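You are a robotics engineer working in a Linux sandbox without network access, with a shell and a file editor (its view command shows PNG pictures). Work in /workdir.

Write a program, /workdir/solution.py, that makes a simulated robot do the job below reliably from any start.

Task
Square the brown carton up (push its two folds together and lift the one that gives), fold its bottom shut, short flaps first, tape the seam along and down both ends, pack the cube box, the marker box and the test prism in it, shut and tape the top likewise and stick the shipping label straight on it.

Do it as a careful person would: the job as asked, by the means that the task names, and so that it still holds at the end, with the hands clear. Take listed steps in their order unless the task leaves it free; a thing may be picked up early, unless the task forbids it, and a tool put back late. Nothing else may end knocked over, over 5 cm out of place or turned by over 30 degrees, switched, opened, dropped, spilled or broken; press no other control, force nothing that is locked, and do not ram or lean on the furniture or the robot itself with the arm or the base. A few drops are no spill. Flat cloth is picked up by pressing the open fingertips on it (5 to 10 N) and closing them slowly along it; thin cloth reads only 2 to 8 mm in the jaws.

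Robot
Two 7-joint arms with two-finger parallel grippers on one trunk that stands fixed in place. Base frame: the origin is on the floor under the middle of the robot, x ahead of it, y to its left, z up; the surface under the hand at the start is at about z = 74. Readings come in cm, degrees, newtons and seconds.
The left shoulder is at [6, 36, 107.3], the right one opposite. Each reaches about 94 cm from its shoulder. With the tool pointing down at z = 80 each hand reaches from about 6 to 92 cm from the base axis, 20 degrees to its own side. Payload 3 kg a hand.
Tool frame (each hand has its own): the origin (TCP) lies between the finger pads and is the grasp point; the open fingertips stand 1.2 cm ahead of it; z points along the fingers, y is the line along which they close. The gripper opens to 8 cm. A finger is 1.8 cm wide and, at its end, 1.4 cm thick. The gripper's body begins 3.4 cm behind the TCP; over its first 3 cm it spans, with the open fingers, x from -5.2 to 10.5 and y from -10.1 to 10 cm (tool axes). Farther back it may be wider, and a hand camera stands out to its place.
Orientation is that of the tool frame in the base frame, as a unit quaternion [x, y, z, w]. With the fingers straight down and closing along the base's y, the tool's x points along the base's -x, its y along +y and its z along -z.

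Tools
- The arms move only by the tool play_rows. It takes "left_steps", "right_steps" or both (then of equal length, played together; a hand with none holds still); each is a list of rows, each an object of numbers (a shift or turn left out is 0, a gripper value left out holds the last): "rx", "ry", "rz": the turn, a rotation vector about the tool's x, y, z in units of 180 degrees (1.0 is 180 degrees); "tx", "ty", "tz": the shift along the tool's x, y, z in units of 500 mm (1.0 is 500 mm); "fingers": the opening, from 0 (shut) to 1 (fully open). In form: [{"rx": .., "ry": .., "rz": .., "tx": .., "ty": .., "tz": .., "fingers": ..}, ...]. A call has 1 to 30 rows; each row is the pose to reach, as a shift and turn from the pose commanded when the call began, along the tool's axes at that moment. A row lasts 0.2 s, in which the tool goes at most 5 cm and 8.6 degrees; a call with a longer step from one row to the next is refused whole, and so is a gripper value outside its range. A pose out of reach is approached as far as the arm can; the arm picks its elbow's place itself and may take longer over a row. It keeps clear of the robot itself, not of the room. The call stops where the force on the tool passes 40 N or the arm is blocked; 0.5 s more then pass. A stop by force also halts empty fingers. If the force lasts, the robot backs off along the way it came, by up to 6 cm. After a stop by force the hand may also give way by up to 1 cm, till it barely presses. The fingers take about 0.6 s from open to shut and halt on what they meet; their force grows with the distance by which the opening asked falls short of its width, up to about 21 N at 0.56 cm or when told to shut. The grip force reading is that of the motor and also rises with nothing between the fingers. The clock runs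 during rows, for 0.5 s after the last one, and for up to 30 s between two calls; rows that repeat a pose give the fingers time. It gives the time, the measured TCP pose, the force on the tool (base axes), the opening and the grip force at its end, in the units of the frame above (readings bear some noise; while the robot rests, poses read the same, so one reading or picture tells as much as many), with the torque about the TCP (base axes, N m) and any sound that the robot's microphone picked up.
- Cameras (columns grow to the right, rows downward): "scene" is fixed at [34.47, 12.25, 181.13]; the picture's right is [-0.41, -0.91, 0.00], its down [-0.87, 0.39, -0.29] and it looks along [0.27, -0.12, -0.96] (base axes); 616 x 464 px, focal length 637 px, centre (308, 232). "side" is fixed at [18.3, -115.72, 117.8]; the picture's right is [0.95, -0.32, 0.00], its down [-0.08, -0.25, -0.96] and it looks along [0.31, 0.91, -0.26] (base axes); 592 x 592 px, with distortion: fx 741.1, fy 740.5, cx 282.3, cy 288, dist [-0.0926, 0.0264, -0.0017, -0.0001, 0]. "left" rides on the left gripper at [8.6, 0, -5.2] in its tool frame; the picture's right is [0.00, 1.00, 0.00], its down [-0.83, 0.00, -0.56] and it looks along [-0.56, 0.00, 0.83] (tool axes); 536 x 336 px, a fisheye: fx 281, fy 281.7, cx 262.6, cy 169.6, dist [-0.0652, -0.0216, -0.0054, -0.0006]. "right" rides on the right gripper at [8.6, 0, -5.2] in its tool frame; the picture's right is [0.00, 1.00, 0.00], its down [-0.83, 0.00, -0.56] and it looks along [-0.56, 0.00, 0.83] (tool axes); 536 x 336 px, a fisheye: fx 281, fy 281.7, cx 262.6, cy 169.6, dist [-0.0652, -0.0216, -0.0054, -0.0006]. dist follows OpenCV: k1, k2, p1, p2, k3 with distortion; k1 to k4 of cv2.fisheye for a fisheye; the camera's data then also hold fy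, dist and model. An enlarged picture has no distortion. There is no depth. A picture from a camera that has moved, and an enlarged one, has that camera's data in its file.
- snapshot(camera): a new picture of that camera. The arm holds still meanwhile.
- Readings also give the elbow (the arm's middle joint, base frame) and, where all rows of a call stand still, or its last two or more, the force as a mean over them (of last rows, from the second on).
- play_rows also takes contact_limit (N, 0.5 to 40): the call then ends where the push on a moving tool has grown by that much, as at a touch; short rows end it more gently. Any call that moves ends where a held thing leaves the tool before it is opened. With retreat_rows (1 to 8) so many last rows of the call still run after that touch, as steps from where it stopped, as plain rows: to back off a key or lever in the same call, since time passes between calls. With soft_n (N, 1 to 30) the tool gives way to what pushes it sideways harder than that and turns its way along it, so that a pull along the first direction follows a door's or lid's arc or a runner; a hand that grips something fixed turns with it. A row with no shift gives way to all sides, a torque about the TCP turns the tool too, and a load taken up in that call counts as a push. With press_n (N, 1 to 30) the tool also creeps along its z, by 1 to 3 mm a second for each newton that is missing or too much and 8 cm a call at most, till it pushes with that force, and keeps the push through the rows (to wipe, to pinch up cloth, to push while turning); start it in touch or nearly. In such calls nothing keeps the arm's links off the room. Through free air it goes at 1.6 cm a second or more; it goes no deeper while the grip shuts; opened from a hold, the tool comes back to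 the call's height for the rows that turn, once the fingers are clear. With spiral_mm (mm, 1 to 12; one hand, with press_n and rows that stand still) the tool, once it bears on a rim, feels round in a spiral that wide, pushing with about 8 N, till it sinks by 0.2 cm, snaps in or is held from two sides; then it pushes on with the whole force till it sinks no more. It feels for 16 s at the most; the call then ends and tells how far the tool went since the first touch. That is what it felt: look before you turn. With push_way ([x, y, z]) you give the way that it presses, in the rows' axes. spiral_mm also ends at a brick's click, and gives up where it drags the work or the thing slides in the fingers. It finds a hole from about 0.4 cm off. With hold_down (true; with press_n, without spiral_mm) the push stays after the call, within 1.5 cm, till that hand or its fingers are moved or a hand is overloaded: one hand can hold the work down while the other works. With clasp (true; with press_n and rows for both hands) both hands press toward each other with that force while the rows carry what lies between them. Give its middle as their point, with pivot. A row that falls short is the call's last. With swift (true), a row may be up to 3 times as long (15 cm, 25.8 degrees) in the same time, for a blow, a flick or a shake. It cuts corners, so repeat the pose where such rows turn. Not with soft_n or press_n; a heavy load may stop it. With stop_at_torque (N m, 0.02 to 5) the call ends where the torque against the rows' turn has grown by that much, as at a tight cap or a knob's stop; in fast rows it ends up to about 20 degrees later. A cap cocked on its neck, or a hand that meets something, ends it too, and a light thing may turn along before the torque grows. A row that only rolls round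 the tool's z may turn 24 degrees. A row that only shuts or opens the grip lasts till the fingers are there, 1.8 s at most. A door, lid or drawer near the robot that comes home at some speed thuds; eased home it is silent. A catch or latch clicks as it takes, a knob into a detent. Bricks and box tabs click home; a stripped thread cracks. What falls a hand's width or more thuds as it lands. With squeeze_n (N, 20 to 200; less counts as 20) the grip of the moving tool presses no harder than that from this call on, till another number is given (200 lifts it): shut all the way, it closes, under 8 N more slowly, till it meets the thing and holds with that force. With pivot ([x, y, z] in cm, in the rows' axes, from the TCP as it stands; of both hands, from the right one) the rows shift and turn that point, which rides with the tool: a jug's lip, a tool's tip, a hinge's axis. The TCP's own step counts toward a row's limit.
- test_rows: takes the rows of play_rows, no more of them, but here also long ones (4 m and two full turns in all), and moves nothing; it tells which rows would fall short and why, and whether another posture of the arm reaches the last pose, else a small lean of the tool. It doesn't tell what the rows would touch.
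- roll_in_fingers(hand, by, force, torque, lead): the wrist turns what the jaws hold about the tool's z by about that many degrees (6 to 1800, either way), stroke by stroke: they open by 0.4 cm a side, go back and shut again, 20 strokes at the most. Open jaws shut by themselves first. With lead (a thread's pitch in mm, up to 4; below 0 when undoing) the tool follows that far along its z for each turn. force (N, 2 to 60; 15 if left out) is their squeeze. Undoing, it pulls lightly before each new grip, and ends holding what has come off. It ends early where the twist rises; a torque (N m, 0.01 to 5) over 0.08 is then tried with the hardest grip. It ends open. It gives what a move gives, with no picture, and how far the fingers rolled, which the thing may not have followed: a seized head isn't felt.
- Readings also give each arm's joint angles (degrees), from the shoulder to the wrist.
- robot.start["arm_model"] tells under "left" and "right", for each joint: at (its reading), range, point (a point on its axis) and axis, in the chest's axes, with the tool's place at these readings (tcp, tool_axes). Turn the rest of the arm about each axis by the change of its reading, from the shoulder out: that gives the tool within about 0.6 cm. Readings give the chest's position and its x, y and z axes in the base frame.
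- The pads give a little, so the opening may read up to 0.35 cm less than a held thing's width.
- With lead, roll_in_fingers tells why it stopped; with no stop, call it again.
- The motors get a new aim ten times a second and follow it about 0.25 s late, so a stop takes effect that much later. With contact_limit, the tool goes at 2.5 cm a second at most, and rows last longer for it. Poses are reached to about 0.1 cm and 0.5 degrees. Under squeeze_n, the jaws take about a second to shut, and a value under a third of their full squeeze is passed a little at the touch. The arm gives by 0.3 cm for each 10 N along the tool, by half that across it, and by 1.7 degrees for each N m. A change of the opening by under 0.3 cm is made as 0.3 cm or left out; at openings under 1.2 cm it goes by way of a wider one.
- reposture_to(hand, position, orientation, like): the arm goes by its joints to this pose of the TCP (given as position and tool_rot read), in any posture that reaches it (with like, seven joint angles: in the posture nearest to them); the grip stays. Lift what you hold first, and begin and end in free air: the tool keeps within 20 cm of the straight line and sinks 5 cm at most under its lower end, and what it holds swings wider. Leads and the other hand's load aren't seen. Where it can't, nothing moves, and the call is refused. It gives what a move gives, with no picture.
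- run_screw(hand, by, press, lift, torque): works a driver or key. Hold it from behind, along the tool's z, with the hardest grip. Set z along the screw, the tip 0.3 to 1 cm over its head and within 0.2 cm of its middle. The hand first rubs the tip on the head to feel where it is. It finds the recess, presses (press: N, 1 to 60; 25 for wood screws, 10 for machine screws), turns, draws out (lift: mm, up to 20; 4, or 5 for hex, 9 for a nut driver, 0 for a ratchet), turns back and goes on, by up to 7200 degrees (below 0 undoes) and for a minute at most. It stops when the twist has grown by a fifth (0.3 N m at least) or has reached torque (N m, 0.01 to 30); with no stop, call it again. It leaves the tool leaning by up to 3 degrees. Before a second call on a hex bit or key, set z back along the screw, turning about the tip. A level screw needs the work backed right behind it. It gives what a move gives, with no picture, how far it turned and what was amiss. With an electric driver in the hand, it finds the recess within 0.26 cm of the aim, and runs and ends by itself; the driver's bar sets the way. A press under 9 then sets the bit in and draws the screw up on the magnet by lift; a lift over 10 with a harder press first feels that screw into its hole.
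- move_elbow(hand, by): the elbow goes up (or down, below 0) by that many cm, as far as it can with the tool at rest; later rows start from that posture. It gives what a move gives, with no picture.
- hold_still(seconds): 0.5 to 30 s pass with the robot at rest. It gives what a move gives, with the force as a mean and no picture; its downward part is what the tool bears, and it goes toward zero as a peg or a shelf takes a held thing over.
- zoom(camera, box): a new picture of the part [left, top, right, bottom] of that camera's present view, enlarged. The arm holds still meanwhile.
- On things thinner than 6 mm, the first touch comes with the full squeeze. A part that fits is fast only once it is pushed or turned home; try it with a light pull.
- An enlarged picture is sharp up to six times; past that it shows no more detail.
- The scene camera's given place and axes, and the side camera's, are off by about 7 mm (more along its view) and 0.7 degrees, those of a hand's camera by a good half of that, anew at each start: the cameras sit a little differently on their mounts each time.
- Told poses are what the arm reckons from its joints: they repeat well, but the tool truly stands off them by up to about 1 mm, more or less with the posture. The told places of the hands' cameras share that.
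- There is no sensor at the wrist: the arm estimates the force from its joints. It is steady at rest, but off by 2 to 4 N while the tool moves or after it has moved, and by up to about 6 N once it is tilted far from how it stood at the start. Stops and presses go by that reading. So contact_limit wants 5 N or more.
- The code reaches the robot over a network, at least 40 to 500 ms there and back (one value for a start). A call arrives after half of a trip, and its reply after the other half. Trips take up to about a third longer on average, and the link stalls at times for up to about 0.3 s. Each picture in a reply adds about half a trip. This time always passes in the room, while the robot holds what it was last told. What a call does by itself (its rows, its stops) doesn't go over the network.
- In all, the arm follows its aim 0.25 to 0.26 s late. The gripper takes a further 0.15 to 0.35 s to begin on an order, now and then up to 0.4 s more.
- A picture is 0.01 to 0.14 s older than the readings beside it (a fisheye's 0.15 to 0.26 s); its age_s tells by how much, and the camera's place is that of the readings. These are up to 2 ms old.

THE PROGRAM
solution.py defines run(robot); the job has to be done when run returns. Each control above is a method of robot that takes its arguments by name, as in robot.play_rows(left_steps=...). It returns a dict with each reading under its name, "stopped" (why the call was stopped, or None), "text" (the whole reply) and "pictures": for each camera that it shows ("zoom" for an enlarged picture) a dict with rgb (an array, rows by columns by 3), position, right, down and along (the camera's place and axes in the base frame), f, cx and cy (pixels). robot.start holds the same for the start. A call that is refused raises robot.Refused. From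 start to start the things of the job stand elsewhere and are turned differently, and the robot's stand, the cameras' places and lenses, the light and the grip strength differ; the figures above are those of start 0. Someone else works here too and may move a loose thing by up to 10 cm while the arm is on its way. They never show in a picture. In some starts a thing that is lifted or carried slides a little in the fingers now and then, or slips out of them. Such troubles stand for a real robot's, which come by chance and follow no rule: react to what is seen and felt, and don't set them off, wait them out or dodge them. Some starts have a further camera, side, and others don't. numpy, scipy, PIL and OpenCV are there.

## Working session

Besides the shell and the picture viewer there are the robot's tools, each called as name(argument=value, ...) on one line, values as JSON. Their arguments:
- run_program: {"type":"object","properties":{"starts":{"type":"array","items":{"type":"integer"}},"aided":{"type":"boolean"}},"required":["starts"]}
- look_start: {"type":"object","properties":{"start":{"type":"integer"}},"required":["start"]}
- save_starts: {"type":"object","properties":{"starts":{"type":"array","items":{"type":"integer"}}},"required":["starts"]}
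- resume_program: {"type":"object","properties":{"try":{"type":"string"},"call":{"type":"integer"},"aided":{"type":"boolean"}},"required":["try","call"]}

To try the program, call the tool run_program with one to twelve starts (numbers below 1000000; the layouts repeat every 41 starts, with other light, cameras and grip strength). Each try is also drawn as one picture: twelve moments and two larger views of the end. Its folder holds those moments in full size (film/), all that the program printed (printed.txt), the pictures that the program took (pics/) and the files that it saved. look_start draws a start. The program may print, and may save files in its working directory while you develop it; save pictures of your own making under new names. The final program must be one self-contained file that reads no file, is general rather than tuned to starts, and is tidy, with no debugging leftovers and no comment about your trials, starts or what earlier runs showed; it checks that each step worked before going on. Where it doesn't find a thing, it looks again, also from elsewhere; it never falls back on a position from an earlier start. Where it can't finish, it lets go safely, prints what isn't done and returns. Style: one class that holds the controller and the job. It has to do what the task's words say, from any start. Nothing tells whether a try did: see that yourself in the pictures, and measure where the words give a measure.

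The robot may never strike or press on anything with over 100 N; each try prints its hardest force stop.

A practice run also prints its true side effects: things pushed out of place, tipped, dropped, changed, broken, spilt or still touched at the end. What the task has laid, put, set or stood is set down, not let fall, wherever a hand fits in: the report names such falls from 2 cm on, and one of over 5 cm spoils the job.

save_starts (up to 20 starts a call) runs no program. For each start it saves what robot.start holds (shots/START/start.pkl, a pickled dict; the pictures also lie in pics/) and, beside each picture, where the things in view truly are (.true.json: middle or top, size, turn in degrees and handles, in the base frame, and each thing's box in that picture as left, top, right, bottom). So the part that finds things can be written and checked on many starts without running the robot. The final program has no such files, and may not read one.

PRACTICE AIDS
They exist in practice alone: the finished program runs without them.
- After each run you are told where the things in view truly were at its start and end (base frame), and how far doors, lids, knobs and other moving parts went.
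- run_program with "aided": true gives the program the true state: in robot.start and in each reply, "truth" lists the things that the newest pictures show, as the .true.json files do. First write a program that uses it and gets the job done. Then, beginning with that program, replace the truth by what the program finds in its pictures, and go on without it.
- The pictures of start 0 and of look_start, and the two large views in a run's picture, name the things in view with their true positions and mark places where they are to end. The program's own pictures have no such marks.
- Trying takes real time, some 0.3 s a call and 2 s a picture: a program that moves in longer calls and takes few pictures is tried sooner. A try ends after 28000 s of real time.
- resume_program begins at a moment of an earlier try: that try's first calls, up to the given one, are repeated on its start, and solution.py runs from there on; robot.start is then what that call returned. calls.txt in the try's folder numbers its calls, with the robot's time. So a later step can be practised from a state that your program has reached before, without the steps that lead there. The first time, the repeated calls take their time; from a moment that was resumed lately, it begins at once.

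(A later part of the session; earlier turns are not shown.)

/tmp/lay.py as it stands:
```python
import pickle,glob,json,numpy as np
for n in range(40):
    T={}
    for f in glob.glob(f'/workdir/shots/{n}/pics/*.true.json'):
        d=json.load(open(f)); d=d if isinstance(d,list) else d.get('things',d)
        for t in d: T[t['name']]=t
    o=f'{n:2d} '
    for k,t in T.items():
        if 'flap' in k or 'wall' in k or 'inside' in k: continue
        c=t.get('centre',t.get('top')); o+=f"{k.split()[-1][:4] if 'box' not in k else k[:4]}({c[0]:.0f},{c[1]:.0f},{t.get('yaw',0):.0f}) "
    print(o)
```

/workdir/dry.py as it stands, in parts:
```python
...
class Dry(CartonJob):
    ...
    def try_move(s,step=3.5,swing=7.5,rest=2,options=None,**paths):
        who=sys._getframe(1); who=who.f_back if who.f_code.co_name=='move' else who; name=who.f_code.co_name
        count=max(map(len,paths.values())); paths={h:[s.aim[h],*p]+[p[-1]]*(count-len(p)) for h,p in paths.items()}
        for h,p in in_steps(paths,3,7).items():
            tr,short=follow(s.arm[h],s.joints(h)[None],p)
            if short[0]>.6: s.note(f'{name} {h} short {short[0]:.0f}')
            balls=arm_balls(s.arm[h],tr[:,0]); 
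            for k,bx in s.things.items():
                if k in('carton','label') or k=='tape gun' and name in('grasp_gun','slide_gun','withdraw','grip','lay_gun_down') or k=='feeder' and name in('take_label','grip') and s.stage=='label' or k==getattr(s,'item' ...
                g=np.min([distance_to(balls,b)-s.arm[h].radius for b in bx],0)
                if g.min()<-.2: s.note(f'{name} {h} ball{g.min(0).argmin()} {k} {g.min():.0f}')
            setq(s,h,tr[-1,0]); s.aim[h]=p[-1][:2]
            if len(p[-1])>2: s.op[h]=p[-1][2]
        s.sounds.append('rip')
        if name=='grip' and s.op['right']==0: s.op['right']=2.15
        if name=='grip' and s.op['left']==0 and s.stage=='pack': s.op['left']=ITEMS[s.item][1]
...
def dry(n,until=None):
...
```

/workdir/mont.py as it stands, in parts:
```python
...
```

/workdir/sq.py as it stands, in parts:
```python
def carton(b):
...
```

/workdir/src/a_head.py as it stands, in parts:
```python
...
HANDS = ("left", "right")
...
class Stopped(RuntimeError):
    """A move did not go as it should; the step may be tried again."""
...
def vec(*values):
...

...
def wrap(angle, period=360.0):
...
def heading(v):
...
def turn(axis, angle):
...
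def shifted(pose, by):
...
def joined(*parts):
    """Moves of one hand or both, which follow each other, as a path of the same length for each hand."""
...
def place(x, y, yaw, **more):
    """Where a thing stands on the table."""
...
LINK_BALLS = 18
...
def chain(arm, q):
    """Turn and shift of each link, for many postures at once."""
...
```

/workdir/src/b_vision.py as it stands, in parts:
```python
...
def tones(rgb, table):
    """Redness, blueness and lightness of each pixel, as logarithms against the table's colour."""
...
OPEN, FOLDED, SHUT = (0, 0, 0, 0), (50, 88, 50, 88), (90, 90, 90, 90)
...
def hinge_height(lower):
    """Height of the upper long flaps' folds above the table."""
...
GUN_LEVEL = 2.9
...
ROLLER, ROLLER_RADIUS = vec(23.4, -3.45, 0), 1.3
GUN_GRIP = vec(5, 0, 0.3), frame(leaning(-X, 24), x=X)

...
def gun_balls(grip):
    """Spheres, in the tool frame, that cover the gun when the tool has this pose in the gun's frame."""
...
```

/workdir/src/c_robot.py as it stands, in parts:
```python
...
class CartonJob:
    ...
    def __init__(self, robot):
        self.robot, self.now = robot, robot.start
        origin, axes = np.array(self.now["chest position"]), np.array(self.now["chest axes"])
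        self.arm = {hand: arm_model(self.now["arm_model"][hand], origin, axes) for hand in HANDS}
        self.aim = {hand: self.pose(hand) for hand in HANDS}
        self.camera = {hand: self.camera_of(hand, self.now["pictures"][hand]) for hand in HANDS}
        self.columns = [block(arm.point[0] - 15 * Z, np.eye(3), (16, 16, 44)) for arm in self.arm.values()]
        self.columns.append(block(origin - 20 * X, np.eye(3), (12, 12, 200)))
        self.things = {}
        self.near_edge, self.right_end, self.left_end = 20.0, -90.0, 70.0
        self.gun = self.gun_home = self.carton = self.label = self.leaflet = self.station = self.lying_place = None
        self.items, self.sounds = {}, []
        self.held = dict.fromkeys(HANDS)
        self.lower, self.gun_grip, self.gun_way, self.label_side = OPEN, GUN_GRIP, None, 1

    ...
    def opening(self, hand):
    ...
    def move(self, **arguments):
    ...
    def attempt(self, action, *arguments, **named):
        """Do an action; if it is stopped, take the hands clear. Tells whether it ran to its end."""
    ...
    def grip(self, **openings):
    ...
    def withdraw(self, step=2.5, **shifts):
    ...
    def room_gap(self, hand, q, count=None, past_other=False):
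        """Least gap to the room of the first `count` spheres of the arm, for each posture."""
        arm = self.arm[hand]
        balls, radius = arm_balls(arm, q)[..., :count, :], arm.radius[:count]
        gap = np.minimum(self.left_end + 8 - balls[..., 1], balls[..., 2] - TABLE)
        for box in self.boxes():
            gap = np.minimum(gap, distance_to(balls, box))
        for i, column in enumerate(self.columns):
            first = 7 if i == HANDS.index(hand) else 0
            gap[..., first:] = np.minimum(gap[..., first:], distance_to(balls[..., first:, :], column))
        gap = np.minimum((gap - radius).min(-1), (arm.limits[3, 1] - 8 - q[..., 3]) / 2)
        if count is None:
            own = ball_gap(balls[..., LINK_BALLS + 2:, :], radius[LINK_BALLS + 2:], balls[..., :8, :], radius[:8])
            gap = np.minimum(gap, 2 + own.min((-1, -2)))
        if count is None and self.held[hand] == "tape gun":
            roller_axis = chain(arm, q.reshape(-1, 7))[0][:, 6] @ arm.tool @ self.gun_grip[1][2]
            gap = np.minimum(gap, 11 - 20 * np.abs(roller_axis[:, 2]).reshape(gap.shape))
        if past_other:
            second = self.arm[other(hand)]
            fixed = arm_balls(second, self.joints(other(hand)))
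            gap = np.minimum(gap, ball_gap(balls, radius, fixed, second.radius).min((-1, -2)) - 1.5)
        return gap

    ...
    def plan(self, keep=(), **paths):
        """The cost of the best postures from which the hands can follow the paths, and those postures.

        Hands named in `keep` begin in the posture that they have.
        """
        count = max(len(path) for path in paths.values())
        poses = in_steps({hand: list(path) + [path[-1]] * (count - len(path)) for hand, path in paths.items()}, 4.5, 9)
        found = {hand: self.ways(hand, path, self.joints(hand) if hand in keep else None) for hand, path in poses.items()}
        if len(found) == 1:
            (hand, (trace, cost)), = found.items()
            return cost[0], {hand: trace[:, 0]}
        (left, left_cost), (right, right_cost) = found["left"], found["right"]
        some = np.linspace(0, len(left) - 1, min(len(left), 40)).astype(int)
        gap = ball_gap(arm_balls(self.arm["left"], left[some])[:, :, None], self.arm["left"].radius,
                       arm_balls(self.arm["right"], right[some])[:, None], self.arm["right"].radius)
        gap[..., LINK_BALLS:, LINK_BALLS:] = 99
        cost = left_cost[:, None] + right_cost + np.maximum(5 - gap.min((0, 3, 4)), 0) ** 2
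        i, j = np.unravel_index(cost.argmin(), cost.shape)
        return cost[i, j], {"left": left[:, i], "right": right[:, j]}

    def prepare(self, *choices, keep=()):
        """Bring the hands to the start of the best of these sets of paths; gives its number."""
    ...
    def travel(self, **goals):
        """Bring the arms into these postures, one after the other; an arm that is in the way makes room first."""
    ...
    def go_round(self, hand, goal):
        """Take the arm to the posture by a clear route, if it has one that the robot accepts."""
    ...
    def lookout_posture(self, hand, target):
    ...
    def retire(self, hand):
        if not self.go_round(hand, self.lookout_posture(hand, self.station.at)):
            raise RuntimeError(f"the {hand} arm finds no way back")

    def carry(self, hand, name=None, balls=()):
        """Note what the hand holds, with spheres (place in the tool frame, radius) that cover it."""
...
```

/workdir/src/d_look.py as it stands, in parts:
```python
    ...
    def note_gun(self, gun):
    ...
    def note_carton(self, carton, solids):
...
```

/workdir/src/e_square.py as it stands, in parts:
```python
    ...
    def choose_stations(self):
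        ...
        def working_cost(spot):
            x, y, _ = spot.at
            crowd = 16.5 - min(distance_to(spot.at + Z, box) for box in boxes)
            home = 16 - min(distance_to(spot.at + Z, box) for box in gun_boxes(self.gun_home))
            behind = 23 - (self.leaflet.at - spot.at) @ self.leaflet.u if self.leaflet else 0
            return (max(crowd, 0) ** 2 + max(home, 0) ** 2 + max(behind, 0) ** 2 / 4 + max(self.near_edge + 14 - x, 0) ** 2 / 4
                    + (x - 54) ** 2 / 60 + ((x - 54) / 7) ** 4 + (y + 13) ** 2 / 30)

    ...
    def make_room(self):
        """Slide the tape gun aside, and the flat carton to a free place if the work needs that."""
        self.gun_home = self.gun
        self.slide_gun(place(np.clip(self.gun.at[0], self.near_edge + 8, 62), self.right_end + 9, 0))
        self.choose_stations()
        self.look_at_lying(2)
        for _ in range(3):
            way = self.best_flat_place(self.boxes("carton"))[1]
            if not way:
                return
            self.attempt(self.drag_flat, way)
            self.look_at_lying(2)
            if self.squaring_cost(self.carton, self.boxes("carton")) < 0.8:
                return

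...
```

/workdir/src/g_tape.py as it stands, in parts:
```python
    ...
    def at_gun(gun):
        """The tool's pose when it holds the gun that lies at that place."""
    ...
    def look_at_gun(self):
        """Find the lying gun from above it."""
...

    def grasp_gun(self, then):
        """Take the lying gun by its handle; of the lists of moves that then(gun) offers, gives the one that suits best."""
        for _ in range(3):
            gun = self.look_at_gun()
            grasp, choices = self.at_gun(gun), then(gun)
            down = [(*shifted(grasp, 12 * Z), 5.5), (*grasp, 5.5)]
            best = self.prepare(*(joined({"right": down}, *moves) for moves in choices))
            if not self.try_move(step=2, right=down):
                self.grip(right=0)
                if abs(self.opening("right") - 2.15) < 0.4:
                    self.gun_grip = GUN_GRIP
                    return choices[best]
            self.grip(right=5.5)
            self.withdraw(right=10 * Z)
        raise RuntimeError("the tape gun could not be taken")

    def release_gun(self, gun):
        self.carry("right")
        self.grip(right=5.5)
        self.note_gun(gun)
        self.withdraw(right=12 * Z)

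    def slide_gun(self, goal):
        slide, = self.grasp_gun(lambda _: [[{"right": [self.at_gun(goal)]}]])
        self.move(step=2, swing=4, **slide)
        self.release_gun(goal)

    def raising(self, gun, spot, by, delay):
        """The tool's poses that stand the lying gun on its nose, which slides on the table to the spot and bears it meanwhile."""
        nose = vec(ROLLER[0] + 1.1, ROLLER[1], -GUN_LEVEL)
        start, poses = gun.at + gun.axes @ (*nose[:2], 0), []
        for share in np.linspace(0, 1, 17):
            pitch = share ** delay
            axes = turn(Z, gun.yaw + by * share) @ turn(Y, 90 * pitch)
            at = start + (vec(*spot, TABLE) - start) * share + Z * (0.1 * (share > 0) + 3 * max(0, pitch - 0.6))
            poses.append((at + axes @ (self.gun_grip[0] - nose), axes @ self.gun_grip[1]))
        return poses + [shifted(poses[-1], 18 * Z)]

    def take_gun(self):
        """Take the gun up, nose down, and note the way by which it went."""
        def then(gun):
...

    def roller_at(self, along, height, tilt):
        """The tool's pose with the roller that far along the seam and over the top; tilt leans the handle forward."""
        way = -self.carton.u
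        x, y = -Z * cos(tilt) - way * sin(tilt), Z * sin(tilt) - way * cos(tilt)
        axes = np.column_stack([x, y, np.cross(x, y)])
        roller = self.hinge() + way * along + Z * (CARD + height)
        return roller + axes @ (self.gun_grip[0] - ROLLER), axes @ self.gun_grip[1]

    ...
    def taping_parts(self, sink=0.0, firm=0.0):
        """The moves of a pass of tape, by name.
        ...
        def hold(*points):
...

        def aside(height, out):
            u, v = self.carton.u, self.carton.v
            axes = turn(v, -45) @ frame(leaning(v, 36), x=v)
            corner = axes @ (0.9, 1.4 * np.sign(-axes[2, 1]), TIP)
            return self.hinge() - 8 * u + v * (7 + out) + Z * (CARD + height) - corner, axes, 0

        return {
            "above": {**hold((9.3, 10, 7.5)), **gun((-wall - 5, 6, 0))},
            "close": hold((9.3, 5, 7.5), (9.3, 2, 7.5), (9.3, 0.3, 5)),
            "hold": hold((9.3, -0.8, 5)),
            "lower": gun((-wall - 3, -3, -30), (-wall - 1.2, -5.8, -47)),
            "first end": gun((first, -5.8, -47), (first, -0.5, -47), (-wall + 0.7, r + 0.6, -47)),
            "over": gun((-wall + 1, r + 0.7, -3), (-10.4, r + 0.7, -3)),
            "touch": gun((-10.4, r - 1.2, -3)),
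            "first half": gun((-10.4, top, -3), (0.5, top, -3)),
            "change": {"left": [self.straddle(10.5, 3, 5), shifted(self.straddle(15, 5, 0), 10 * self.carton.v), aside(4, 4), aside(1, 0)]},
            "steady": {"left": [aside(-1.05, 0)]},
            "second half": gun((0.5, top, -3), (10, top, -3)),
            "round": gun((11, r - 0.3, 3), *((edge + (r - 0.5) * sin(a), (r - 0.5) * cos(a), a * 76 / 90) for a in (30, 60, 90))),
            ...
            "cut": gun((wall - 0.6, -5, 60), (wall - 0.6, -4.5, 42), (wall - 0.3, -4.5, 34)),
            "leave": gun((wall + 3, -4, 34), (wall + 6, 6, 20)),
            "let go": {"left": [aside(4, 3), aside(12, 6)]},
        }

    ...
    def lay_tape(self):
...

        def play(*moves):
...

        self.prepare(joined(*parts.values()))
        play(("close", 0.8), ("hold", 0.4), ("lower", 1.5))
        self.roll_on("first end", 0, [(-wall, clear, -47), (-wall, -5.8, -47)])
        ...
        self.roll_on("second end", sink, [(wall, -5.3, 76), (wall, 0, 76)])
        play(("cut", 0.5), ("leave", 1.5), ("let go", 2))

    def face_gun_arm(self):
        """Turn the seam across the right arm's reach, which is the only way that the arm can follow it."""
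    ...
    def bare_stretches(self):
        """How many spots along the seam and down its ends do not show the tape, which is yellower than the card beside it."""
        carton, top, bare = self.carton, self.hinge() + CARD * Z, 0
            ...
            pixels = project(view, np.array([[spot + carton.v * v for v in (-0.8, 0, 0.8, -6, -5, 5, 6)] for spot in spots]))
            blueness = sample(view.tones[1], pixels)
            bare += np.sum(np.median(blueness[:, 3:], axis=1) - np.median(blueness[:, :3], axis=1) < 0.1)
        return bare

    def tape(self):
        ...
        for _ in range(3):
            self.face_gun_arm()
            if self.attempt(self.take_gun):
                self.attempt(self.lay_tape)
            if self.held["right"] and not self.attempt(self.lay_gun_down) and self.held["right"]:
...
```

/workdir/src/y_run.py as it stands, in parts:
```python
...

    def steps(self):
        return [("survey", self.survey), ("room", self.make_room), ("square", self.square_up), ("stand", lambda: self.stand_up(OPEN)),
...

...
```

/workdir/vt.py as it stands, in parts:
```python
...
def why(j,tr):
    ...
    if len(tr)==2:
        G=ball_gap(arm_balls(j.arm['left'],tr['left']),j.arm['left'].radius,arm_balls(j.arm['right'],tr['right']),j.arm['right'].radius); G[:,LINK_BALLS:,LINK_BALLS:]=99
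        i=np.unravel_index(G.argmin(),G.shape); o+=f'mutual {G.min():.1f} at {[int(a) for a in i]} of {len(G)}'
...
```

```bash
cd /workdir; python - <<'EOF'
import re
p='src/c_robot.py'; s=open(p).read()
s=s.replace('''        if not self.go_round(hand, self.lookout_posture(hand, self.station.at)):
            raise RuntimeError(f"the {hand} arm finds no way back")''','''        """Take the arm out to its own side."""
        if not self.go_round(hand, self.lookout_posture(hand, vec(58, 5 if hand == "left" else -25, 0))):
            raise RuntimeError(f"the {hand} arm finds no way back")''')
open(p,'w').write(s)
p='src/g_tape.py'; s=open(p).read()
s=s.replace('''do not show the tape, which is yellower than the card beside it."""''','''look like the bare card beside them."""''')
s=s.replace('''            blueness = sample(view.tones[1], pixels)
            bare += np.sum(np.median(blueness[:, 3:], axis=1) - np.median(blueness[:, :3], axis=1) < 0.1)''','''            red, blue, light = (np.median(tone[:, 3:], axis=1) - np.median(tone[:, :3], axis=1)
                                for tone in (sample(tone, pixels) for tone in view.tones))
            bare += np.sum(np.hypot(red - blue, light) < 0.08)''')
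open(p,'w').write(s)
EOF
cat > t2.py <<'EOF'
from dry import *
def parts_cost(j):
    parts=j.taping_parts(); P=joined(*parts.values())
    c,tr=j.plan(**P); return c,tr
for n in (0,10,6,32):
    j=dry(n,'tape'); j.things.pop('tape gun'); j.carry('right','tape gun',gun_balls(GUN_GRIP))
    x,y,_=j.carton.at
    for dy in (0,-6,6):
      for off in (-90,-96,-102):
        yaw=heading(vec(x,y+dy,0)-j.arm['right'].point[1])+off
        j.note_carton(place(x,y+dy,yaw),j.carton.shape)
        c,tr=parts_cost(j); print(n,x.round(),y+dy,off,round(c,1),why(j,tr) if c<1e3 else '')
EOF
OMP_NUM_THREADS=1 python t2.py | cut -c1-230
```

```text
0 54.0 -13.0 -90 20.5 l[11, 10, 33, 114, -4, 53, -19] margin 44(j7) gap 6.9@46 sp 13 | r[-97, 32, 96, 120, -136, -11, 97] margin 6(j6) gap 9.7@64 sp 8 | mutual 2.0 at [59, 17, 29] of 78
0 54.0 -13.0 -96 20.4 l[5, 12, 37, 113, -6, 54, -25] margin 40(j2) gap 4.4@46 sp 12 | r[71, -34, -75, 129, -126, -3, 89] margin 12(j7) gap 7.4@64 sp 9 | mutual 1.1 at [59, 17, 29] of 78
0 54.0 -13.0 -102 29.8 l[-1, 14, 44, 111, -8, 55, -30] margin 31(j2) gap 3.6@46 sp 10 | r[66, -44, -68, 138, -118, 10, 78] margin 11(j7) gap 6.1@64 sp 16 | mutual -0.4 at [60, 16, 29] of 78
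0 54.0 -19.0 -90 24.4 l[9, 21, 41, 103, -14, 57, -17] margin 27(j2) gap 5.0@46 sp 10 | r[-111, 33, 100, 126, -124, -10, 83] margin 3(j6) gap 8.7@51 sp 10 | mutual 2.2 at [73, 10, 34] of 78
0 54.0 -19.0 -96 19.2 l[9, 22, 40, 101, -13, 58, -24] margin 27(j2) gap 7.1@46 sp 10 | r[59, -38, -71, 134, -120, -2, 79] margin 15(j6) gap 8.4@49 sp 10 | mutual 0.1 at [60, 16, 29] of 78
0 54.0 -19.0 -102 47.5 l[7, 23, 41, 100, -14, 59, -30] margin 25(j2) gap 8.6@47 sp 11 | r[57, -50, -66, 143, -114, 13, 71] margin 13(j2) gap 7.4@27 sp 18 | mutual -2.9 at [60, 16, 29] of 78
0 54.0 -7.0 -90 20.7 l[-7, 2, 46, 123, 0, 51, -20] margin 35(j7) gap 6.0@44 sp 14 | r[-83, 30, 89, 116, -131, -10, 94] margin 5(j6) gap 4.8@64 sp 10 | mutual 1.6 at [58, 17, 29] of 78
0 54.0 -7.0 -96 18.2 l[-6, 3, 44, 122, 0, 51, -27] margin 42(j7) gap 4.2@47 sp 13 | r[-94, 43, 100, 129, -114, 6, 70] margin 16(j6) gap 5.0@61 sp 15 | mutual 1.1 at [58, 17, 29] of 78
0 54.0 -7.0 -102 33.6 l[-5, 4, 42, 121, 0, 52, -34] margin 44(j7) gap 3.5@46 sp 12 | r[76, -35, -71, 132, -123, 6, 89] margin 7(j7) gap 3.4@61 sp 13 | mutual 0.1 at [59, 17, 29] of 78
10 58.0 -13.0 -90 30.0 l[23, 13, 18, 108, -2, 55, -24] margin 38(j7) gap 6.8@46 sp 13 | r[-90, 30, 89, 116, -133, -10, 96] margin 6(j6) gap 7.8@64 sp 9 | mutual 0.2 at [58, 17, 29] of 78
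10 58.0 -13.0 -96 40.7 l[14, 15, 27, 107, -5, 56, -29] margin 43(j2) gap 3.0@46 sp 11 | r[-102, 30, 100, 123, -132, -4, 98] margin 8(j7) gap 8.2@64 sp 9 | mutual -0.5 at [59, 16, 29] of 78
10 58.0 -13.0 -102 63.8 l[43, 15, -5, 105, 6, 56, -43] margin 29(j7) gap 7.0@46 sp 11 | r[-104, 54, 107, 136, -116, 22, 69] margin 8(j2) gap 9.6@26 sp 14 | mutual -4.9 at [58, 16, 29] of 78
10 58.0 -19.0 -90 28.8 l[18, 23, 29, 97, -10, 59, -22] margin 33(j2) gap 3.9@46 sp 10 | r[-103, 32, 94, 121, -129, -10, 90] margin 5(j6) gap 9.8@64 sp 10 | mutual 0.8 at [60, 16, 29] of 78
10 58.0 -19.0 -96 38.7 l[12, 26, 36, 95, -14, 60, -27] margin 26(j2) gap 4.7@46 sp 11 | r[-114, 35, 104, 129, -123, -2, 85] margin 14(j7) gap 8.9@64 sp 13 | mutual -2.1 at [60, 16, 29] of 78
10 58.0 -19.0 -102 249.7 l[68, 26, -32, 93, 19, 62, -53] margin 0(j4) gap 7.4@77 sp 27 | r[60, -42, -69, 137, -119, 9, 81] margin 10(j7) gap 9.5@26 sp 15 | mutual -5.9 at [58, 16, 29] of 78
10 58.0 -7.0 -90 31.4 l[8, 7, 29, 117, -2, 52, -23] margin 33(j7) gap 3.4@44 sp 14 | r[-77, 30, 81, 114, -119, -10, 82] margin 1(j6) gap 8.1@61 sp 15 | mutual 0.5 at [58, 17, 29] of 78
10 58.0 -7.0 -96 34.3 l[15, 7, 21, 116, 0, 53, -31] margin 31(j7) gap 5.4@44 sp 13 | r[-88, 45, 97, 126, -112, 10, 67] margin 15(j6) gap 6.1@61 sp 19 | mutual -1.1 at [58, 16, 29] of 78
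10 58.0 -7.0 -102 51.6 l[17, 8, 18, 115, 1, 54, -38] margin 32(j7) gap 6.2@46 sp 12 | r[-91, 58, 104, 133, -116, 26, 67] margin 6(j2) gap 6.3@61 sp 11 | mutual -3.0 at [58, 16, 29] of 78
6 61.0 -13.0 -90 42.0 l[19, 19, 20, 101, -5, 57, -26] margin 43(j2) gap 3.4@46 sp 11 | r[-81, 29, 80, 113, -121, -10, 85] margin 1(j6) gap 12.8@61 sp 15 | mutual 0.1 at [59, 17, 29] of 78
6 61.0 -13.0 -96 60.6 l[19, 20, 20, 99, -4, 58, -33] margin 39(j2) gap 4.9@46 sp 11 | r[-94, 34, 93, 121, -119, 1, 82] margin 17(j7) gap 12.3@26 sp 14 | mutual -2.6 at [59, 16, 29] of 78
6 61.0 -13.0 -102 97.8 l[-4, 27, 47, 97, -19, 61, -31] margin 20(j2) gap 0.9@40 sp 16 | r[-103, 36, 103, 128, -121, 9, 87] margin 10(j7) gap 11.9@23 sp 14 | mutual -5.0 at [60, 16, 29] of 78
6 61.0 -19.0 -90 38.8 l[13, 30, 34, 89, -15, 62, -23] margin 25(j2) gap 4.0@41 sp 11 | r[88, -30, -94, 112, -138, -11, 102] margin 7(j6) gap 11.5@64 sp 8 | mutual -1.2 at [60, 16, 29] of 78
6 61.0 -19.0 -96 253.2 l[2, 37, 50, 86, -27, 66, -23] margin 15(j2) gap 3.6@39 sp 35 | r[-104, 44, 99, 128, -113, 8, 69] margin 16(j6) gap 10.5@27 sp 16 | mutual -4.6 at [60, 16, 29] of 78
6 61.0 -19.0 -102 831.6 l[-91, -75, 83, 79, 82, 98, -77] margin 0(j4) gap 6.6@77 sp 39 | r[-112, 43, 106, 132, -118, 13, 79] margin 12(j2) gap 10.6@26 sp 18 | mutual -7.1 at [76, 8, 23] of 78
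6 61.0 -7.0 -90 38.0 l[16, 11, 19, 111, -2, 54, -27] margin 36(j7) gap 3.6@44 sp 13 | r[-76, 59, 93, 118, -103, 16, 45] margin 1(j2) gap 9.3@61 sp 19 | mutual -0.3 at [58, 17, 29] of 78
6 61.0 -7.0 -96 43.2 l[26, 12, 7, 109, 2, 55, -36] margin 31(j7) gap 6.3@38 sp 12 | r[-82, 36, 89, 118, -114, 4, 76] margin 17(j6) gap 8.7@61 sp 13 | mutual -2.9 at [58, 16, 29] of 78
6 61.0 -7.0 -102 63.6 l[29, 13, 4, 108, 3, 56, -43] margin 31(j7) gap 6.3@38 sp 11 | r[-90, 36, 98, 124, -120, 10, 85] margin 12(j2) gap 10.1@61 sp 11 | mutual -4.8 at [58, 16, 29] of 78
32 62.0 -13.0 -90 47.7 l[20, 20, 19, 99, -5, 58, -27] margin 42(j2) gap 4.3@46 sp 11 | r[-85, 60, 94, 121, -103, 17, 45] margin 2(j2) gap 11.7@12 sp 19 | mutual -0.5 at [59, 16, 29] of 78
32 62.0 -13.0 -96 61.1 l[14, 22, 25, 97, -7, 59, -33] margin 33(j2) gap 3.9@46 sp 11 | r[-92, 39, 93, 122, -114, 5, 73] margin 17(j6) gap 12.4@26 sp 13 | mutual -2.6 at [59, 16, 29] of 78
32 62.0 -13.0 -102 257.6 l[57, 24, -25, 95, 15, 61, -53] margin 0(j4) gap 6.8@76 sp 27 | r[-100, 35, 101, 126, -121, 9, 87] margin 11(j7) gap 12.3@23 sp 12 | mutual -5.9 at [58, 16, 29] of 78
32 62.0 -19.0 -90 44.0 l[17, 30, 30, 86, -13, 63, -25] margin 26(j2) gap 5.9@41 sp 18 | r[90, -29, -97, 111, -135, -11, 99] margin 6(j6) gap 10.3@64 sp 11 | mutual -2.1 at [60, 16, 29] of 78
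32 62.0 -19.0 -96 527.9 l[-4, 45, 61, 83, -38, 71, -20] margin 2(j4) gap 3.2@38 sp 39 | r[-102, 41, 97, 126, -114, 6, 71] margin 17(j6) gap 11.0@27 sp 14 | mutual -5.3 at [60, 16, 29] of 78
32 62.0 -19.0 -102 1955.3 
32 62.0 -7.0 -90 41.7 l[14, 13, 21, 109, -3, 55, -27] margin 40(j7) gap 2.9@46 sp 12 | r[-75, 58, 91, 117, -102, 16, 45] margin 1(j2) gap 9.8@61 sp 19 | mutual -0.0 at [58, 17, 29] of 78
32 62.0 -7.0 -96 48.5 l[32, 13, 0, 107, 4, 56, -38] margin 30(j7) gap 6.7@40 sp 12 | r[-80, 38, 88, 117, -113, 5, 73] margin 16(j6) gap 9.6@61 sp 14 | mutual -3.7 at [58, 16, 29] of 78
32 62.0 -7.0 -102 69.1 l[33, 15, -1, 105, 4, 57, -45] margin 31(j7) gap 6.7@40 sp 11 | r[-87, 40, 97, 123, -118, 14, 81] margin 11(j2) gap 11.2@61 sp 10 | mutual -5.3 at [58, 16, 29] of 78
```

```bash
cd /workdir; python - <<'EOF'
p='src/c_robot.py'; s=open(p).read()
s=s.replace('''        gap[..., LINK_BALLS:, LINK_BALLS:] = 99
''','''        gap[..., LINK_BALLS:, LINK_BALLS:] = gap[..., LINK_BALLS - 3:, -8:] = gap[..., -8:, LINK_BALLS - 3:] = 99
''')
open(p,'w').write(s)
p='vt.py'; s=open(p).read()
s=s.replace("G[:,LINK_BALLS:,LINK_BALLS:]=99","G[:,LINK_BALLS:,LINK_BALLS:]=G[:,LINK_BALLS-3:,-8:]=G[:,-8:,LINK_BALLS-3:]=99")
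open(p,'w').write(s)
EOF
sed -i 's/for n in (0,10,6,32)/for n in (2,0,6,32)/; s/for dy in (0,-6,6)/for dy in (0,6)/; s/(-90,-96,-102)/(-92,-96)/' t2.py; OMP_NUM_THREADS=1 python t2.py | cut -c1-230; grep -h "REFUSED play_rows" runs/0[456]*/log.txt | cut -c1-200 | sort | uniq -c | head
```

```text
2 50.0 -13.0 -92 18.2 l[14, 4, 31, 120, -1, 51, -19] margin 27(j7) gap 6.7@35 sp 15 | r[-110, 34, 106, 130, -129, -9, 88] margin 8(j6) gap 7.9@51 sp 10 | mutual 2.2 at [27, 13, 23] of 78
2 50.0 -13.0 -96 12.2 l[15, 5, 30, 120, 0, 52, -24] margin 29(j7) gap 6.7@35 sp 14 | r[64, -39, -69, 137, -117, -2, 75] margin 14(j6) gap 6.4@64 sp 11 | mutual 2.2 at [27, 13, 23] of 78
2 50.0 -7.0 -92 17.6 l[-15, -6, 56, 129, 9, 50, -24] margin 21(j7) gap 6.0@44 sp 15 | r[84, -33, -80, 126, -124, -7, 84] margin 7(j6) gap 4.7@64 sp 10 | mutual 2.2 at [27, 13, 23] of 78
2 50.0 -7.0 -96 13.9 l[-16, -6, 56, 129, 9, 50, -28] margin 27(j7) gap 3.1@44 sp 14 | r[77, -35, -73, 131, -124, -3, 86] margin 13(j7) gap 3.8@64 sp 9 | mutual 2.2 at [27, 13, 23] of 78
0 54.0 -13.0 -92 15.8 l[27, 9, 16, 114, 0, 53, -24] margin 30(j7) gap 8.6@47 sp 14 | r[-101, 32, 99, 123, -134, -8, 97] margin 10(j6) gap 9.4@64 sp 8 | mutual 2.2 at [27, 13, 23] of 78
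0 54.0 -13.0 -96 13.4 l[18, 10, 25, 113, -2, 54, -28] margin 38(j7) gap 8.6@47 sp 13 | r[71, -34, -75, 129, -126, -3, 89] margin 12(j7) gap 7.4@64 sp 9 | mutual 2.2 at [27, 13, 23] of 78
0 54.0 -7.0 -92 15.8 l[7, 2, 31, 123, 1, 51, -23] margin 25(j7) gap 8.6@47 sp 15 | r[-87, 30, 93, 118, -134, -8, 97] margin 10(j6) gap 5.4@64 sp 9 | mutual 2.2 at [27, 13, 23] of 78
0 54.0 -7.0 -96 12.5 l[4, 3, 34, 122, 1, 51, -28] margin 30(j7) gap 8.6@47 sp 14 | r[-94, 43, 100, 129, -114, 6, 70] margin 16(j6) gap 5.0@61 sp 15 | mutual 2.2 at [27, 13, 23] of 78
6 61.0 -13.0 -92 20.3 l[19, 19, 20, 101, -5, 57, -29] margin 43(j2) gap 3.8@46 sp 11 | r[-85, 30, 84, 115, -123, -8, 87] margin 7(j6) gap 12.5@61 sp 17 | mutual 1.8 at [71, 9, 29] of 78
6 61.0 -13.0 -96 21.0 l[19, 20, 20, 99, -4, 58, -33] margin 39(j2) gap 4.9@46 sp 11 | r[-94, 34, 93, 121, -119, 1, 82] margin 17(j7) gap 12.3@26 sp 14 | mutual 0.8 at [71, 9, 29] of 78
6 61.0 -7.0 -92 22.9 l[16, 12, 18, 110, -1, 54, -29] margin 36(j7) gap 3.8@45 sp 12 | r[-78, 61, 95, 120, -107, 20, 49] margin 3(j2) gap 8.9@61 sp 17 | mutual 2.2 at [27, 13, 23] of 78
6 61.0 -7.0 -96 13.5 l[17, 12, 18, 109, -1, 55, -34] margin 37(j7) gap 4.1@46 sp 12 | r[-82, 36, 89, 118, -114, 4, 76] margin 17(j6) gap 8.7@61 sp 13 | mutual 1.5 at [72, 17, 28] of 78
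32 62.0 -13.0 -92 23.5 l[17, 21, 22, 98, -6, 58, -29] margin 39(j2) gap 3.6@46 sp 11 | r[-83, 30, 82, 114, -119, -7, 83] margin 5(j6) gap 13.1@27 sp 13 | mutual 1.6 at [57, 9, 29] of 78
32 62.0 -13.0 -96 23.3 l[14, 22, 25, 97, -7, 59, -33] margin 33(j2) gap 3.9@46 sp 11 | r[-92, 39, 93, 122, -114, 5, 73] margin 17(j6) gap 12.4@26 sp 13 | mutual 0.6 at [57, 9, 29] of 78
32 62.0 -7.0 -92 35.4 l[14, 13, 20, 108, -3, 55, -30] margin 40(j7) gap 3.1@46 sp 12 | r[-71, 30, 76, 111, -111, -7, 75] margin 2(j6) gap 9.5@61 sp 16 | mutual 2.2 at [27, 13, 23] of 78
32 62.0 -7.0 -96 16.5 l[17, 14, 17, 107, -1, 55, -35] margin 38(j7) gap 4.6@46 sp 12 | r[-80, 38, 88, 117, -113, 5, 73] margin 16(j6) gap 9.6@61 sp 14 | mutual 1.4 at [72, 17, 28] of 78
```

```bash
cd /workdir; cat > t2.py <<'EOF'
from dry import *
import sys
def setup(n):
    j=dry(n,'tape'); j.things.pop('tape gun'); j.carry('right','tape gun',gun_balls(GUN_GRIP)); j.held['right']=None
    x,y,_=j.carton.at; y=-13+max(0,x-54)*.75
    yaw=heading(vec(x,y,0)-j.arm['right'].point[1])-96
    j.note_carton(place(x,y,yaw),j.carton.shape); return j
if __name__=='__main__':
  for n in map(int,sys.argv[1:]):
    j=setup(n); parts=j.taping_parts(); R=sum((p.get('right',[]) for k,p in parts.items() if k!='above'),[])
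    S=j.carton.at+j.carton.u*23
    for yaw in (90,135,180,205,240,270):
      for dx in (14,22,30):
        com=vec(j.near_edge+dx,j.right_end+12,0); g=place(*(com-turn(Z,yaw)@(10,1.7,0))[:2],yaw)
        by=(j.carton.yaw-90-g.yaw)%360; by=wrap(by)
        best=None
        for delay in (1,2):
            way=j.raising(g,S[:2],by,delay)[:-1]
            c,tr=j.plan(right=[shifted(way[0],12*Z)]+way+R)
            if best is None or c<best[0]: best=c,delay,why(j,tr)
        print(n,j.near_edge.__round__(),yaw,dx,round(best[0],1),best[1],best[2] if best[0]<100 else '',flush=True)
EOF
(OMP_NUM_THREADS=1 python t2.py 2 0 > v/d0.txt &  OMP_NUM_THREADS=1 python t2.py 10 32 > v/d1.txt; wait); cat v/d0.txt v/d1.txt | cut -c1-120
```

```text
2 31 90 14 4.6 2 r[66, -63, -102, 116, -44, 73, 77] margin 11(j6) gap 4.0@65 sp 17 | 
2 31 90 22 8.3 1 r[-101, 74, 81, 102, -52, 80, 83] margin 8(j5) gap 6.4@57 sp 11 | 
2 31 90 30 5.5 2 r[94, -74, -104, 85, -48, 81, 81] margin 11(j6) gap 3.8@65 sp 18 | 
2 31 135 14 6.3 2 r[83, -56, -108, 107, -43, 84, 39] margin 11(j6) gap 3.6@62 sp 21 | 
2 31 135 22 6.4 2 r[99, -60, -114, 91, -42, 88, 39] margin 9(j5) gap 5.8@62 sp 12 | 
2 31 135 30 6.2 1 r[114, -72, -111, 66, -49, 98, 39] margin 10(j5) gap 5.3@57 sp 12 | 
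2 31 180 14 4.7 2 r[92, -44, -113, 114, -48, 81, 4] margin 11(j5) gap 4.1@60 sp 16 | 
2 31 180 22 5.5 1 r[-73, 51, 62, 97, -48, 88, 4] margin 11(j5) gap 4.4@57 sp 15 | 
2 31 180 30 6.3 1 r[-57, 60, 57, 74, -50, 95, 1] margin 10(j5) gap 5.2@57 sp 16 | 
2 31 205 14 4.7 2 r[91, -36, -112, 124, -52, 74, -15] margin 11(j5) gap 4.1@60 sp 16 | 
2 31 205 22 5.5 2 r[-73, 44, 61, 107, -53, 81, -14] margin 11(j5) gap 4.4@60 sp 16 | 
2 31 205 30 6.3 2 r[121, -53, -124, 87, -54, 88, -17] margin 10(j5) gap 5.2@60 sp 18 | 
2 31 240 14 17.9 2 r[-106, 45, 85, 137, -75, 75, -34] margin 6(j2) gap 1.9@61 sp 24 | 
2 31 240 22 11.4 2 r[-88, 48, 76, 123, -73, 78, -35] margin 9(j2) gap 3.3@61 sp 25 | 
2 31 240 30 10.1 2 r[-74, 54, 70, 106, -73, 83, -37] margin 9(j2) gap 3.4@61 sp 23 | 
2 31 270 14 9.0 2 r[59, -39, -89, 149, -84, 59, -58] margin 9(j2) gap 3.5@62 sp 23 | 
2 31 270 22 10.1 2 r[-101, 43, 80, 135, -82, 64, -58] margin 9(j2) gap 3.5@62 sp 23 | 
2 31 270 30 10.4 2 r[-85, 49, 73, 120, -82, 69, -59] margin 9(j2) gap 3.4@62 sp 23 | 
0 39 90 14 10.9 1 r[-101, 72, 81, 110, -51, 75, 89] margin 6(j5) gap 5.7@57 sp 13 | 
0 39 90 22 12.0 2 r[96, -65, -109, 95, -40, 71, 83] margin 4(j5) gap 6.7@65 sp 12 | 
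0 39 90 30 10.5 2 r[-70, 75, 73, 72, -46, 81, 84] margin 6(j5) gap 5.5@65 sp 14 | 
0 39 135 14 10.9 2 r[-80, 56, 66, 98, -38, 83, 43] margin 5(j5) gap 5.9@62 sp 12 | 
0 39 135 22 11.7 2 r[116, -64, -118, 76, -39, 90, 42] margin 5(j5) gap 6.5@62 sp 13 | 
0 39 135 30 10000.0 1 
0 39 180 14 10.8 2 r[-69, 47, 60, 101, -43, 84, 8] margin 6(j5) gap 5.8@60 sp 17 | 
0 39 180 22 10.4 2 r[126, -57, -124, 79, -46, 93, 6] margin 6(j5) gap 5.7@60 sp 17 | 
0 39 180 30 10.2 2 r[149, -74, -129, 35, -50, 107, -5] margin 6(j5) gap 5.2@60 sp 17 | 
0 39 205 14 11.6 2 r[-77, 60, 77, 108, -65, 94, -3] margin 6(j2) gap 8.2@57 sp 20 | 
0 39 205 22 11.8 2 r[126, -51, -126, 90, -50, 87, -12] margin 6(j5) gap 5.4@60 sp 22 | 
0 39 205 30 13.2 2 r[-45, 73, 69, 60, -71, 105, -15] margin 4(j2) gap 8.2@57 sp 15 | 
0 39 240 14 16.2 1 r[-85, 51, 79, 124, -73, 83, -28] margin 1(j2) gap 8.2@54 sp 15 | 
0 39 240 22 11.5 2 r[-70, 57, 73, 107, -74, 87, -31] margin 5(j2) gap 8.2@58 sp 19 | 
0 39 240 30 17.1 1 r[-55, 62, 67, 87, -74, 90, -37] margin 6(j2) gap 8.2@54 sp 21 | 
0 39 270 14 14.4 2 r[-97, 48, 84, 137, -84, 71, -51] margin 3(j2) gap 8.2@59 sp 14 | 
0 39 270 22 15.2 1 r[-82, 53, 77, 122, -84, 75, -53] margin 3(j2) gap 8.2@54 sp 22 | 
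0 39 270 30 111.2 1 
10 44 90 14 11.0 1 r[-91, 75, 78, 91, -50, 81, 82] margin 7(j5) gap 8.2@54 sp 21 | 
10 44 90 22 7.3 2 r[-74, 77, 75, 70, -48, 85, 79] margin 9(j5) gap 8.2@62 sp 16 | 
10 44 90 30 10000.0 1 
10 44 135 14 7.0 2 r[-71, 66, 65, 75, -44, 93, 38] margin 9(j5) gap 8.2@59 sp 15 | 
10 44 135 22 313.9 2 
10 44 135 30 10000.0 1 
10 44 180 14 7.6 1 r[-62, 57, 57, 82, -48, 92, 1] margin 8(j5) gap 8.2@54 sp 17 | 
10 44 180 22 7.4 2 r[-46, 75, 67, 47, -65, 108, -3] margin 10(j2) gap 8.2@57 sp 19 | 
10 44 180 30 10000.0 1 
10 44 205 14 6.3 2 r[-65, 51, 59, 94, -55, 87, -15] margin 10(j5) gap 8.2@57 sp 18 | 
10 44 205 22 6.3 2 r[-49, 62, 55, 69, -58, 95, -20] margin 10(j5) gap 8.2@57 sp 18 | 
10 44 205 30 10000.0 1 
10 44 240 14 7.4 2 r[-79, 52, 72, 112, -73, 82, -36] margin 10(j2) gap 8.2@58 sp 20 | 
10 44 240 22 37.9 2 r[-60, 53, 59, 93, -67, 81, -42] margin 12(j5) gap 8.2@58 sp 19 | 
10 44 240 30 10.4 2 r[-49, 69, 64, 68, -78, 92, -48] margin 6(j2) gap 8.2@58 sp 13 | 
10 44 270 14 15.2 1 r[-92, 52, 78, 125, -86, 72, -58] margin 4(j2) gap 8.2@54 sp 23 | 
10 44 270 22 7.0 2 r[-76, 54, 70, 109, -82, 72, -62] margin 9(j2) gap 8.2@59 sp 18 | 
10 44 270 30 7.1 2 r[-62, 61, 65, 91, -82, 76, -67] margin 10(j2) gap 8.2@59 sp 19 | 
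32 50 90 14 7.0 2 r[-80, 75, 76, 81, -48, 81, 83] margin 10(j5) gap 9.6@62 sp 13 | 
32 50 90 22 16.4 1 r[-59, 79, 71, 50, -46, 88, 77] margin 1(j5) gap 9.6@54 sp 14 | 
32 50 90 30 10000.0 1 
32 50 135 14 6.3 2 r[-58, 73, 66, 57, -48, 100, 38] margin 10(j5) gap 9.6@59 sp 14 | 
32 50 135 22 10000.0 1 
32 50 135 30 10000.0 1 
32 50 180 14 5.8 1 r[-50, 65, 58, 64, -52, 99, 1] margin 11(j5) gap 9.6@54 sp 17 | 
32 50 180 22 10000.0 1 
32 50 180 30 10000.0 1 
32 50 205 14 6.2 2 r[-53, 58, 57, 78, -56, 92, -16] margin 10(j5) gap 9.6@57 sp 17 | 
32 50 205 22 80.0 1 r[-31, 78, 61, 33, -71, 107, -28] margin 2(j2) gap 9.6@54 sp 24 | 
32 50 205 30 10000.0 1 
32 50 240 14 8.1 2 r[-67, 58, 69, 99, -74, 86, -37] margin 8(j2) gap 9.6@58 sp 15 | 
32 50 240 22 10.0 2 r[-52, 66, 66, 77, -76, 92, -43] margin 6(j2) gap 9.6@58 sp 14 | 
32 50 240 30 1055.2 1 
32 50 270 14 6.7 2 r[-78, 51, 71, 115, -81, 71, -59] margin 10(j2) gap 9.6@59 sp 19 | 
32 50 270 22 12.1 2 r[-65, 60, 68, 97, -83, 78, -63] margin 4(j2) gap 9.6@59 sp 16 | 
32 50 270 30 9.9 2 r[-50, 67, 64, 74, -83, 81, -70] margin 6(j2) gap 9.6@59 sp 17 | 
```

```bash
cd /workdir; python - <<'EOF'
p='src/g_tape.py'; s=open(p).read()
a=s.index('    def grasp_gun'); b=s.index('    def roller_at')
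s=s[:a]+'''    def grasp_gun(self, then):
        """Take the lying gun by its handle; of the lists of moves that then(gun) offers, gives the one that suits best."""
        gun = self.look_at_gun()
        grasp, choices = self.at_gun(gun), then(gun)
        down = [(*shifted(grasp, 12 * Z), 5.5), (*grasp, 5.5)]
        self.carry("right", None, gun_balls(GUN_GRIP))
        try:
            best = self.prepare(*(joined({"right": down}, *moves) for moves in choices))
        finally:
            self.carry("right")
        self.move(step=2, right=down)
        self.grip(right=0)
        if abs(self.opening("right") - 2.15) > 0.4:
            raise Stopped("the tape gun is not in the hand")
        return choices[best]

    def release_gun(self, gun):
        self.carry("right")
        self.grip(right=5.5)
        self.note_gun(gun)
        self.withdraw(right=12 * Z)

    def gun_place(self):
        """Where the gun waits: at the table's right end, nose toward the robot, so that it only has to be tipped up."""
        return place(min(self.near_edge + 26, 75), self.right_end + 15, -165)

    def slide_gun(self, goal):
        """Slide the gun to the goal; it is turned, about its roll, at the end of its way that is farther right."""
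        def then(gun):
            ends = [each.at + each.axes @ GUN_BALANCE for each in (gun, goal)]
            pivot, least = min(ends, key=lambda end: end[1]), wrap(goal.yaw - gun.yaw)
            ways = [[place(*(pivot - turn(Z, yaw) @ GUN_BALANCE)[:2], yaw) for yaw in gun.yaw + np.linspace(0, by, 13)] + [goal]
                    for by in (least, least - 360 * np.sign(least)) if abs(by) < 270]
            return [[{"right": [self.at_gun(spot) for spot in way]}] for way in ways]

        slide, = self.grasp_gun(then)
        self.move(step=2, swing=5, **slide)
        self.release_gun(goal)

    def raising(self, gun):
        """The tool's poses that stand the lying gun on its nose, which bears it and slides on the table toward the carton."""
        nose = vec(ROLLER[0] + 1.1, ROLLER[1], -GUN_LEVEL)
        start, spot, poses = gun.at + gun.axes @ (*nose[:2], 0), self.carton.at + 22 * self.carton.u + GUN_LEVEL * self.carton.v, []
        for share in np.linspace(0, 1, 17):
            pitch = share ** 2
            axes = turn(Z, gun.yaw + wrap(self.carton.yaw - 90 - gun.yaw) * share) @ turn(Y, 90 * pitch)
            at = start + (spot - start) * share + Z * (0.1 * (share > 0) + 3 * max(0, pitch - 0.6))
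            poses.append((at + axes @ (GUN_GRIP[0] - nose), axes @ GUN_GRIP[1]))
        return poses

    def take_gun(self):
        """Hold the long flaps shut with the left hand, and tip the gun up with the right."""
        parts = self.taping_parts()
        self.grasp_gun(lambda gun: [[parts["close"], {"right": self.raising(gun)}, *list(parts.values())[1:]]])
        self.move(step=0.8, **parts["close"])
        self.move(step=0.4, **parts["hold"])
        self.carry("right", "tape gun", gun_balls(GUN_GRIP))
        self.move(step=2, swing=5, rest=0, right=self.raising(self.gun))

    def lay_gun_down(self):
        goal = self.gun_place()
        way = self.raising(goal)[::-1]
        way.insert(0, shifted(way[0], Z * (hinge_height(self.lower) + 3)))
        if self.plan(["right"], right=[self.aim["right"], *way])[0] > 60:
            self.prepare({"right": way})
        self.move(step=3, rest=0, right=way[:2])
        self.move(step=2, swing=5, right=way[2:])
        self.release_gun(goal)

'''+s[b:]
s=s.replace('self.gun_grip','GUN_GRIP')
s=s.replace('''            "above": {**hold((9.3, 10, 7.5)), **gun((-wall - 5, 6, 0))},
            "close": hold((9.3, 5, 7.5),''','''            "close": hold((9.3, 10, 7.5), (9.3, 5, 7.5),''')
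s=s.replace('''"lower": gun((-wall - 3, -3, -30), (-wall - 1.2, -5.8, -47)),''','''"come": gun((-wall - 3, -5.8, -30), (-wall - 1.2, -5.8, -47)),''')
s=s.replace('''            "leave": gun((wall + 3, -4, 34), (wall + 6, 6, 20)),
            "let go": {"left": [aside(4, 3), aside(12, 6)]},''','''            "leave": gun((wall + 3, -4, 34), (wall + 6, 5, 20)),
            "let go": {"left": [aside(4, 3), aside(12, 6)]},
            "back": gun((0, 5, 0), (-22, 5, 0)),''')
s=s.replace('''        self.prepare(joined(*parts.values()))
        play(("close", 0.8), ("hold", 0.4), ("lower", 1.5))''','''        play(("come", 2))''')
s=s.replace('''("leave", 1.5), ("let go", 2))''','''("leave", 1.5), ("let go", 3), ("back", 3))''')
open(p,'w').write(s)
p='src/b_vision.py'; s=open(p).read()
s=s.replace('GUN_GRIP = vec(5','GUN_BALANCE = vec(10, 1.7, 0)\nGUN_GRIP = vec(5')
open(p,'w').write(s)
p='src/c_robot.py'; s=open(p).read()
s=s.replace('''        if count is None and self.held[hand] == "tape gun":
            roller_axis = chain(arm, q.reshape(-1, 7))[0][:, 6] @ arm.tool @ self.gun_grip[1][2]
            gap = np.minimum(gap, 11 - 20 * np.abs(roller_axis[:, 2]).reshape(gap.shape))
''','')
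s=s.replace('self.lower, self.gun_grip, self.gun_way, self.label_side = OPEN, GUN_GRIP, None, 1','self.lower, self.label_side = OPEN, 1')
open(p,'w').write(s)
p='src/e_square.py'; s=open(p).read()
s=s.replace('''        self.slide_gun(place(np.clip(self.gun.at[0], self.near_edge + 8, 62), self.right_end + 9, 0))
''','''        self.bring_gun_to(self.gun_place())
''')
s=s.replace('''(y + 13) ** 2 / 30)''','''(y + 13 - 0.75 * max(x - 54, 0)) ** 2 / 30)''')
open(p,'w').write(s)
p='src/y_run.py'; s=open(p).read()
a=s.index('        for _ in range(3):'); b=s.index('    def steps')
s=s[:a]+'''        self.bring_gun_to(self.gun_home)
        self.travel(**{hand: self.lookout_posture(hand, self.station.at) for hand in HANDS})

'''+s[b:]
open(p,'w').write(s)
p='src/g_tape.py'; s=open(p).read()
s=s.replace('''    def raising(self''','''    def bring_gun_to(self, goal):
        for _ in range(5):
            gun = self.look_at_gun()
            if np.linalg.norm(gun.at - goal.at) < 2.5 and abs(wrap(gun.yaw - goal.yaw)) < 12:
                return
            self.attempt(self.slide_gun, goal)
        raise RuntimeError("the tape gun could not be moved")

    def raising(self''')
s=s.replace('''        gun = self.look_at_gun()
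        grasp, choices = self.at_gun(gun), then(gun)''','''        grasp, choices = self.at_gun(self.gun), then(self.gun)''')
s=s.replace('''            self.face_gun_arm()
            if self.attempt(self.take_gun):''','''            self.face_gun_arm()
            self.bring_gun_to(self.gun_place())
            if self.attempt(self.take_gun):''')
open(p,'w').write(s)
p='aid.py'; s=open(p).read()
s=s.replace('self.gun_grip','GUN_GRIP')
open(p,'w').write(s)
p='dry.py'; s=open(p).read()
s=s.replace("'lay_gun_down')","'lay_gun_down','take_gun')")
open(p,'w').write(s)
EOF
(OMP_NUM_THREADS=1 python dry.py 1 3 6 12 > v/d0.txt &  OMP_NUM_THREADS=1 python dry.py 0 2 21 32 > v/d1.txt; wait); cat v/d0.txt v/d1.txt | cut -c1-420
```

```text
1 xe 52.333333333333336 st [ 62.83 -11.  ] legs 133 cpu 23 pack:take_item left ball20 feeder -2 | pack:grip left ball20 feeder -2 | pack:withdraw left ball20 feeder -2
3 xe 44.33333333333333 st [ 57.83 -11.  ] legs 123 cpu 29 tidy:withdraw right short 4
6 xe 49.0 st [61. -7.] legs 131 cpu 33 
12 xe 48.333333333333336 st [60.33 -9.  ] legs 105 cpu 27 pack:hover_over_item cost 10000 | pack:FAIL the arms have no posture for the next move in pack>pack_item>pack_item>attempt
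0 xe 39.333333333333336 st [ 54.33 -13.  ] legs 134 cpu 26 tidy:withdraw right short 3
2 xe 30.666666666666657 st [ 50.17 -13.  ] legs 141 cpu 33 turn:clasp cost 32
21 xe 39.333333333333336 st [ 54.33 -13.  ] legs 139 cpu 26 tidy:withdraw right short 3
32 xe 50.00000000000001 st [62. -7.] legs 129 cpu 29 pack:hover_over_item cost 25 | pack:take_item left ball28 feeder -2 | pack:take_item left ball23 feeder -2 | pack:grip left ball23 feeder -2 | pack:withdraw left ball23 feeder -2
```

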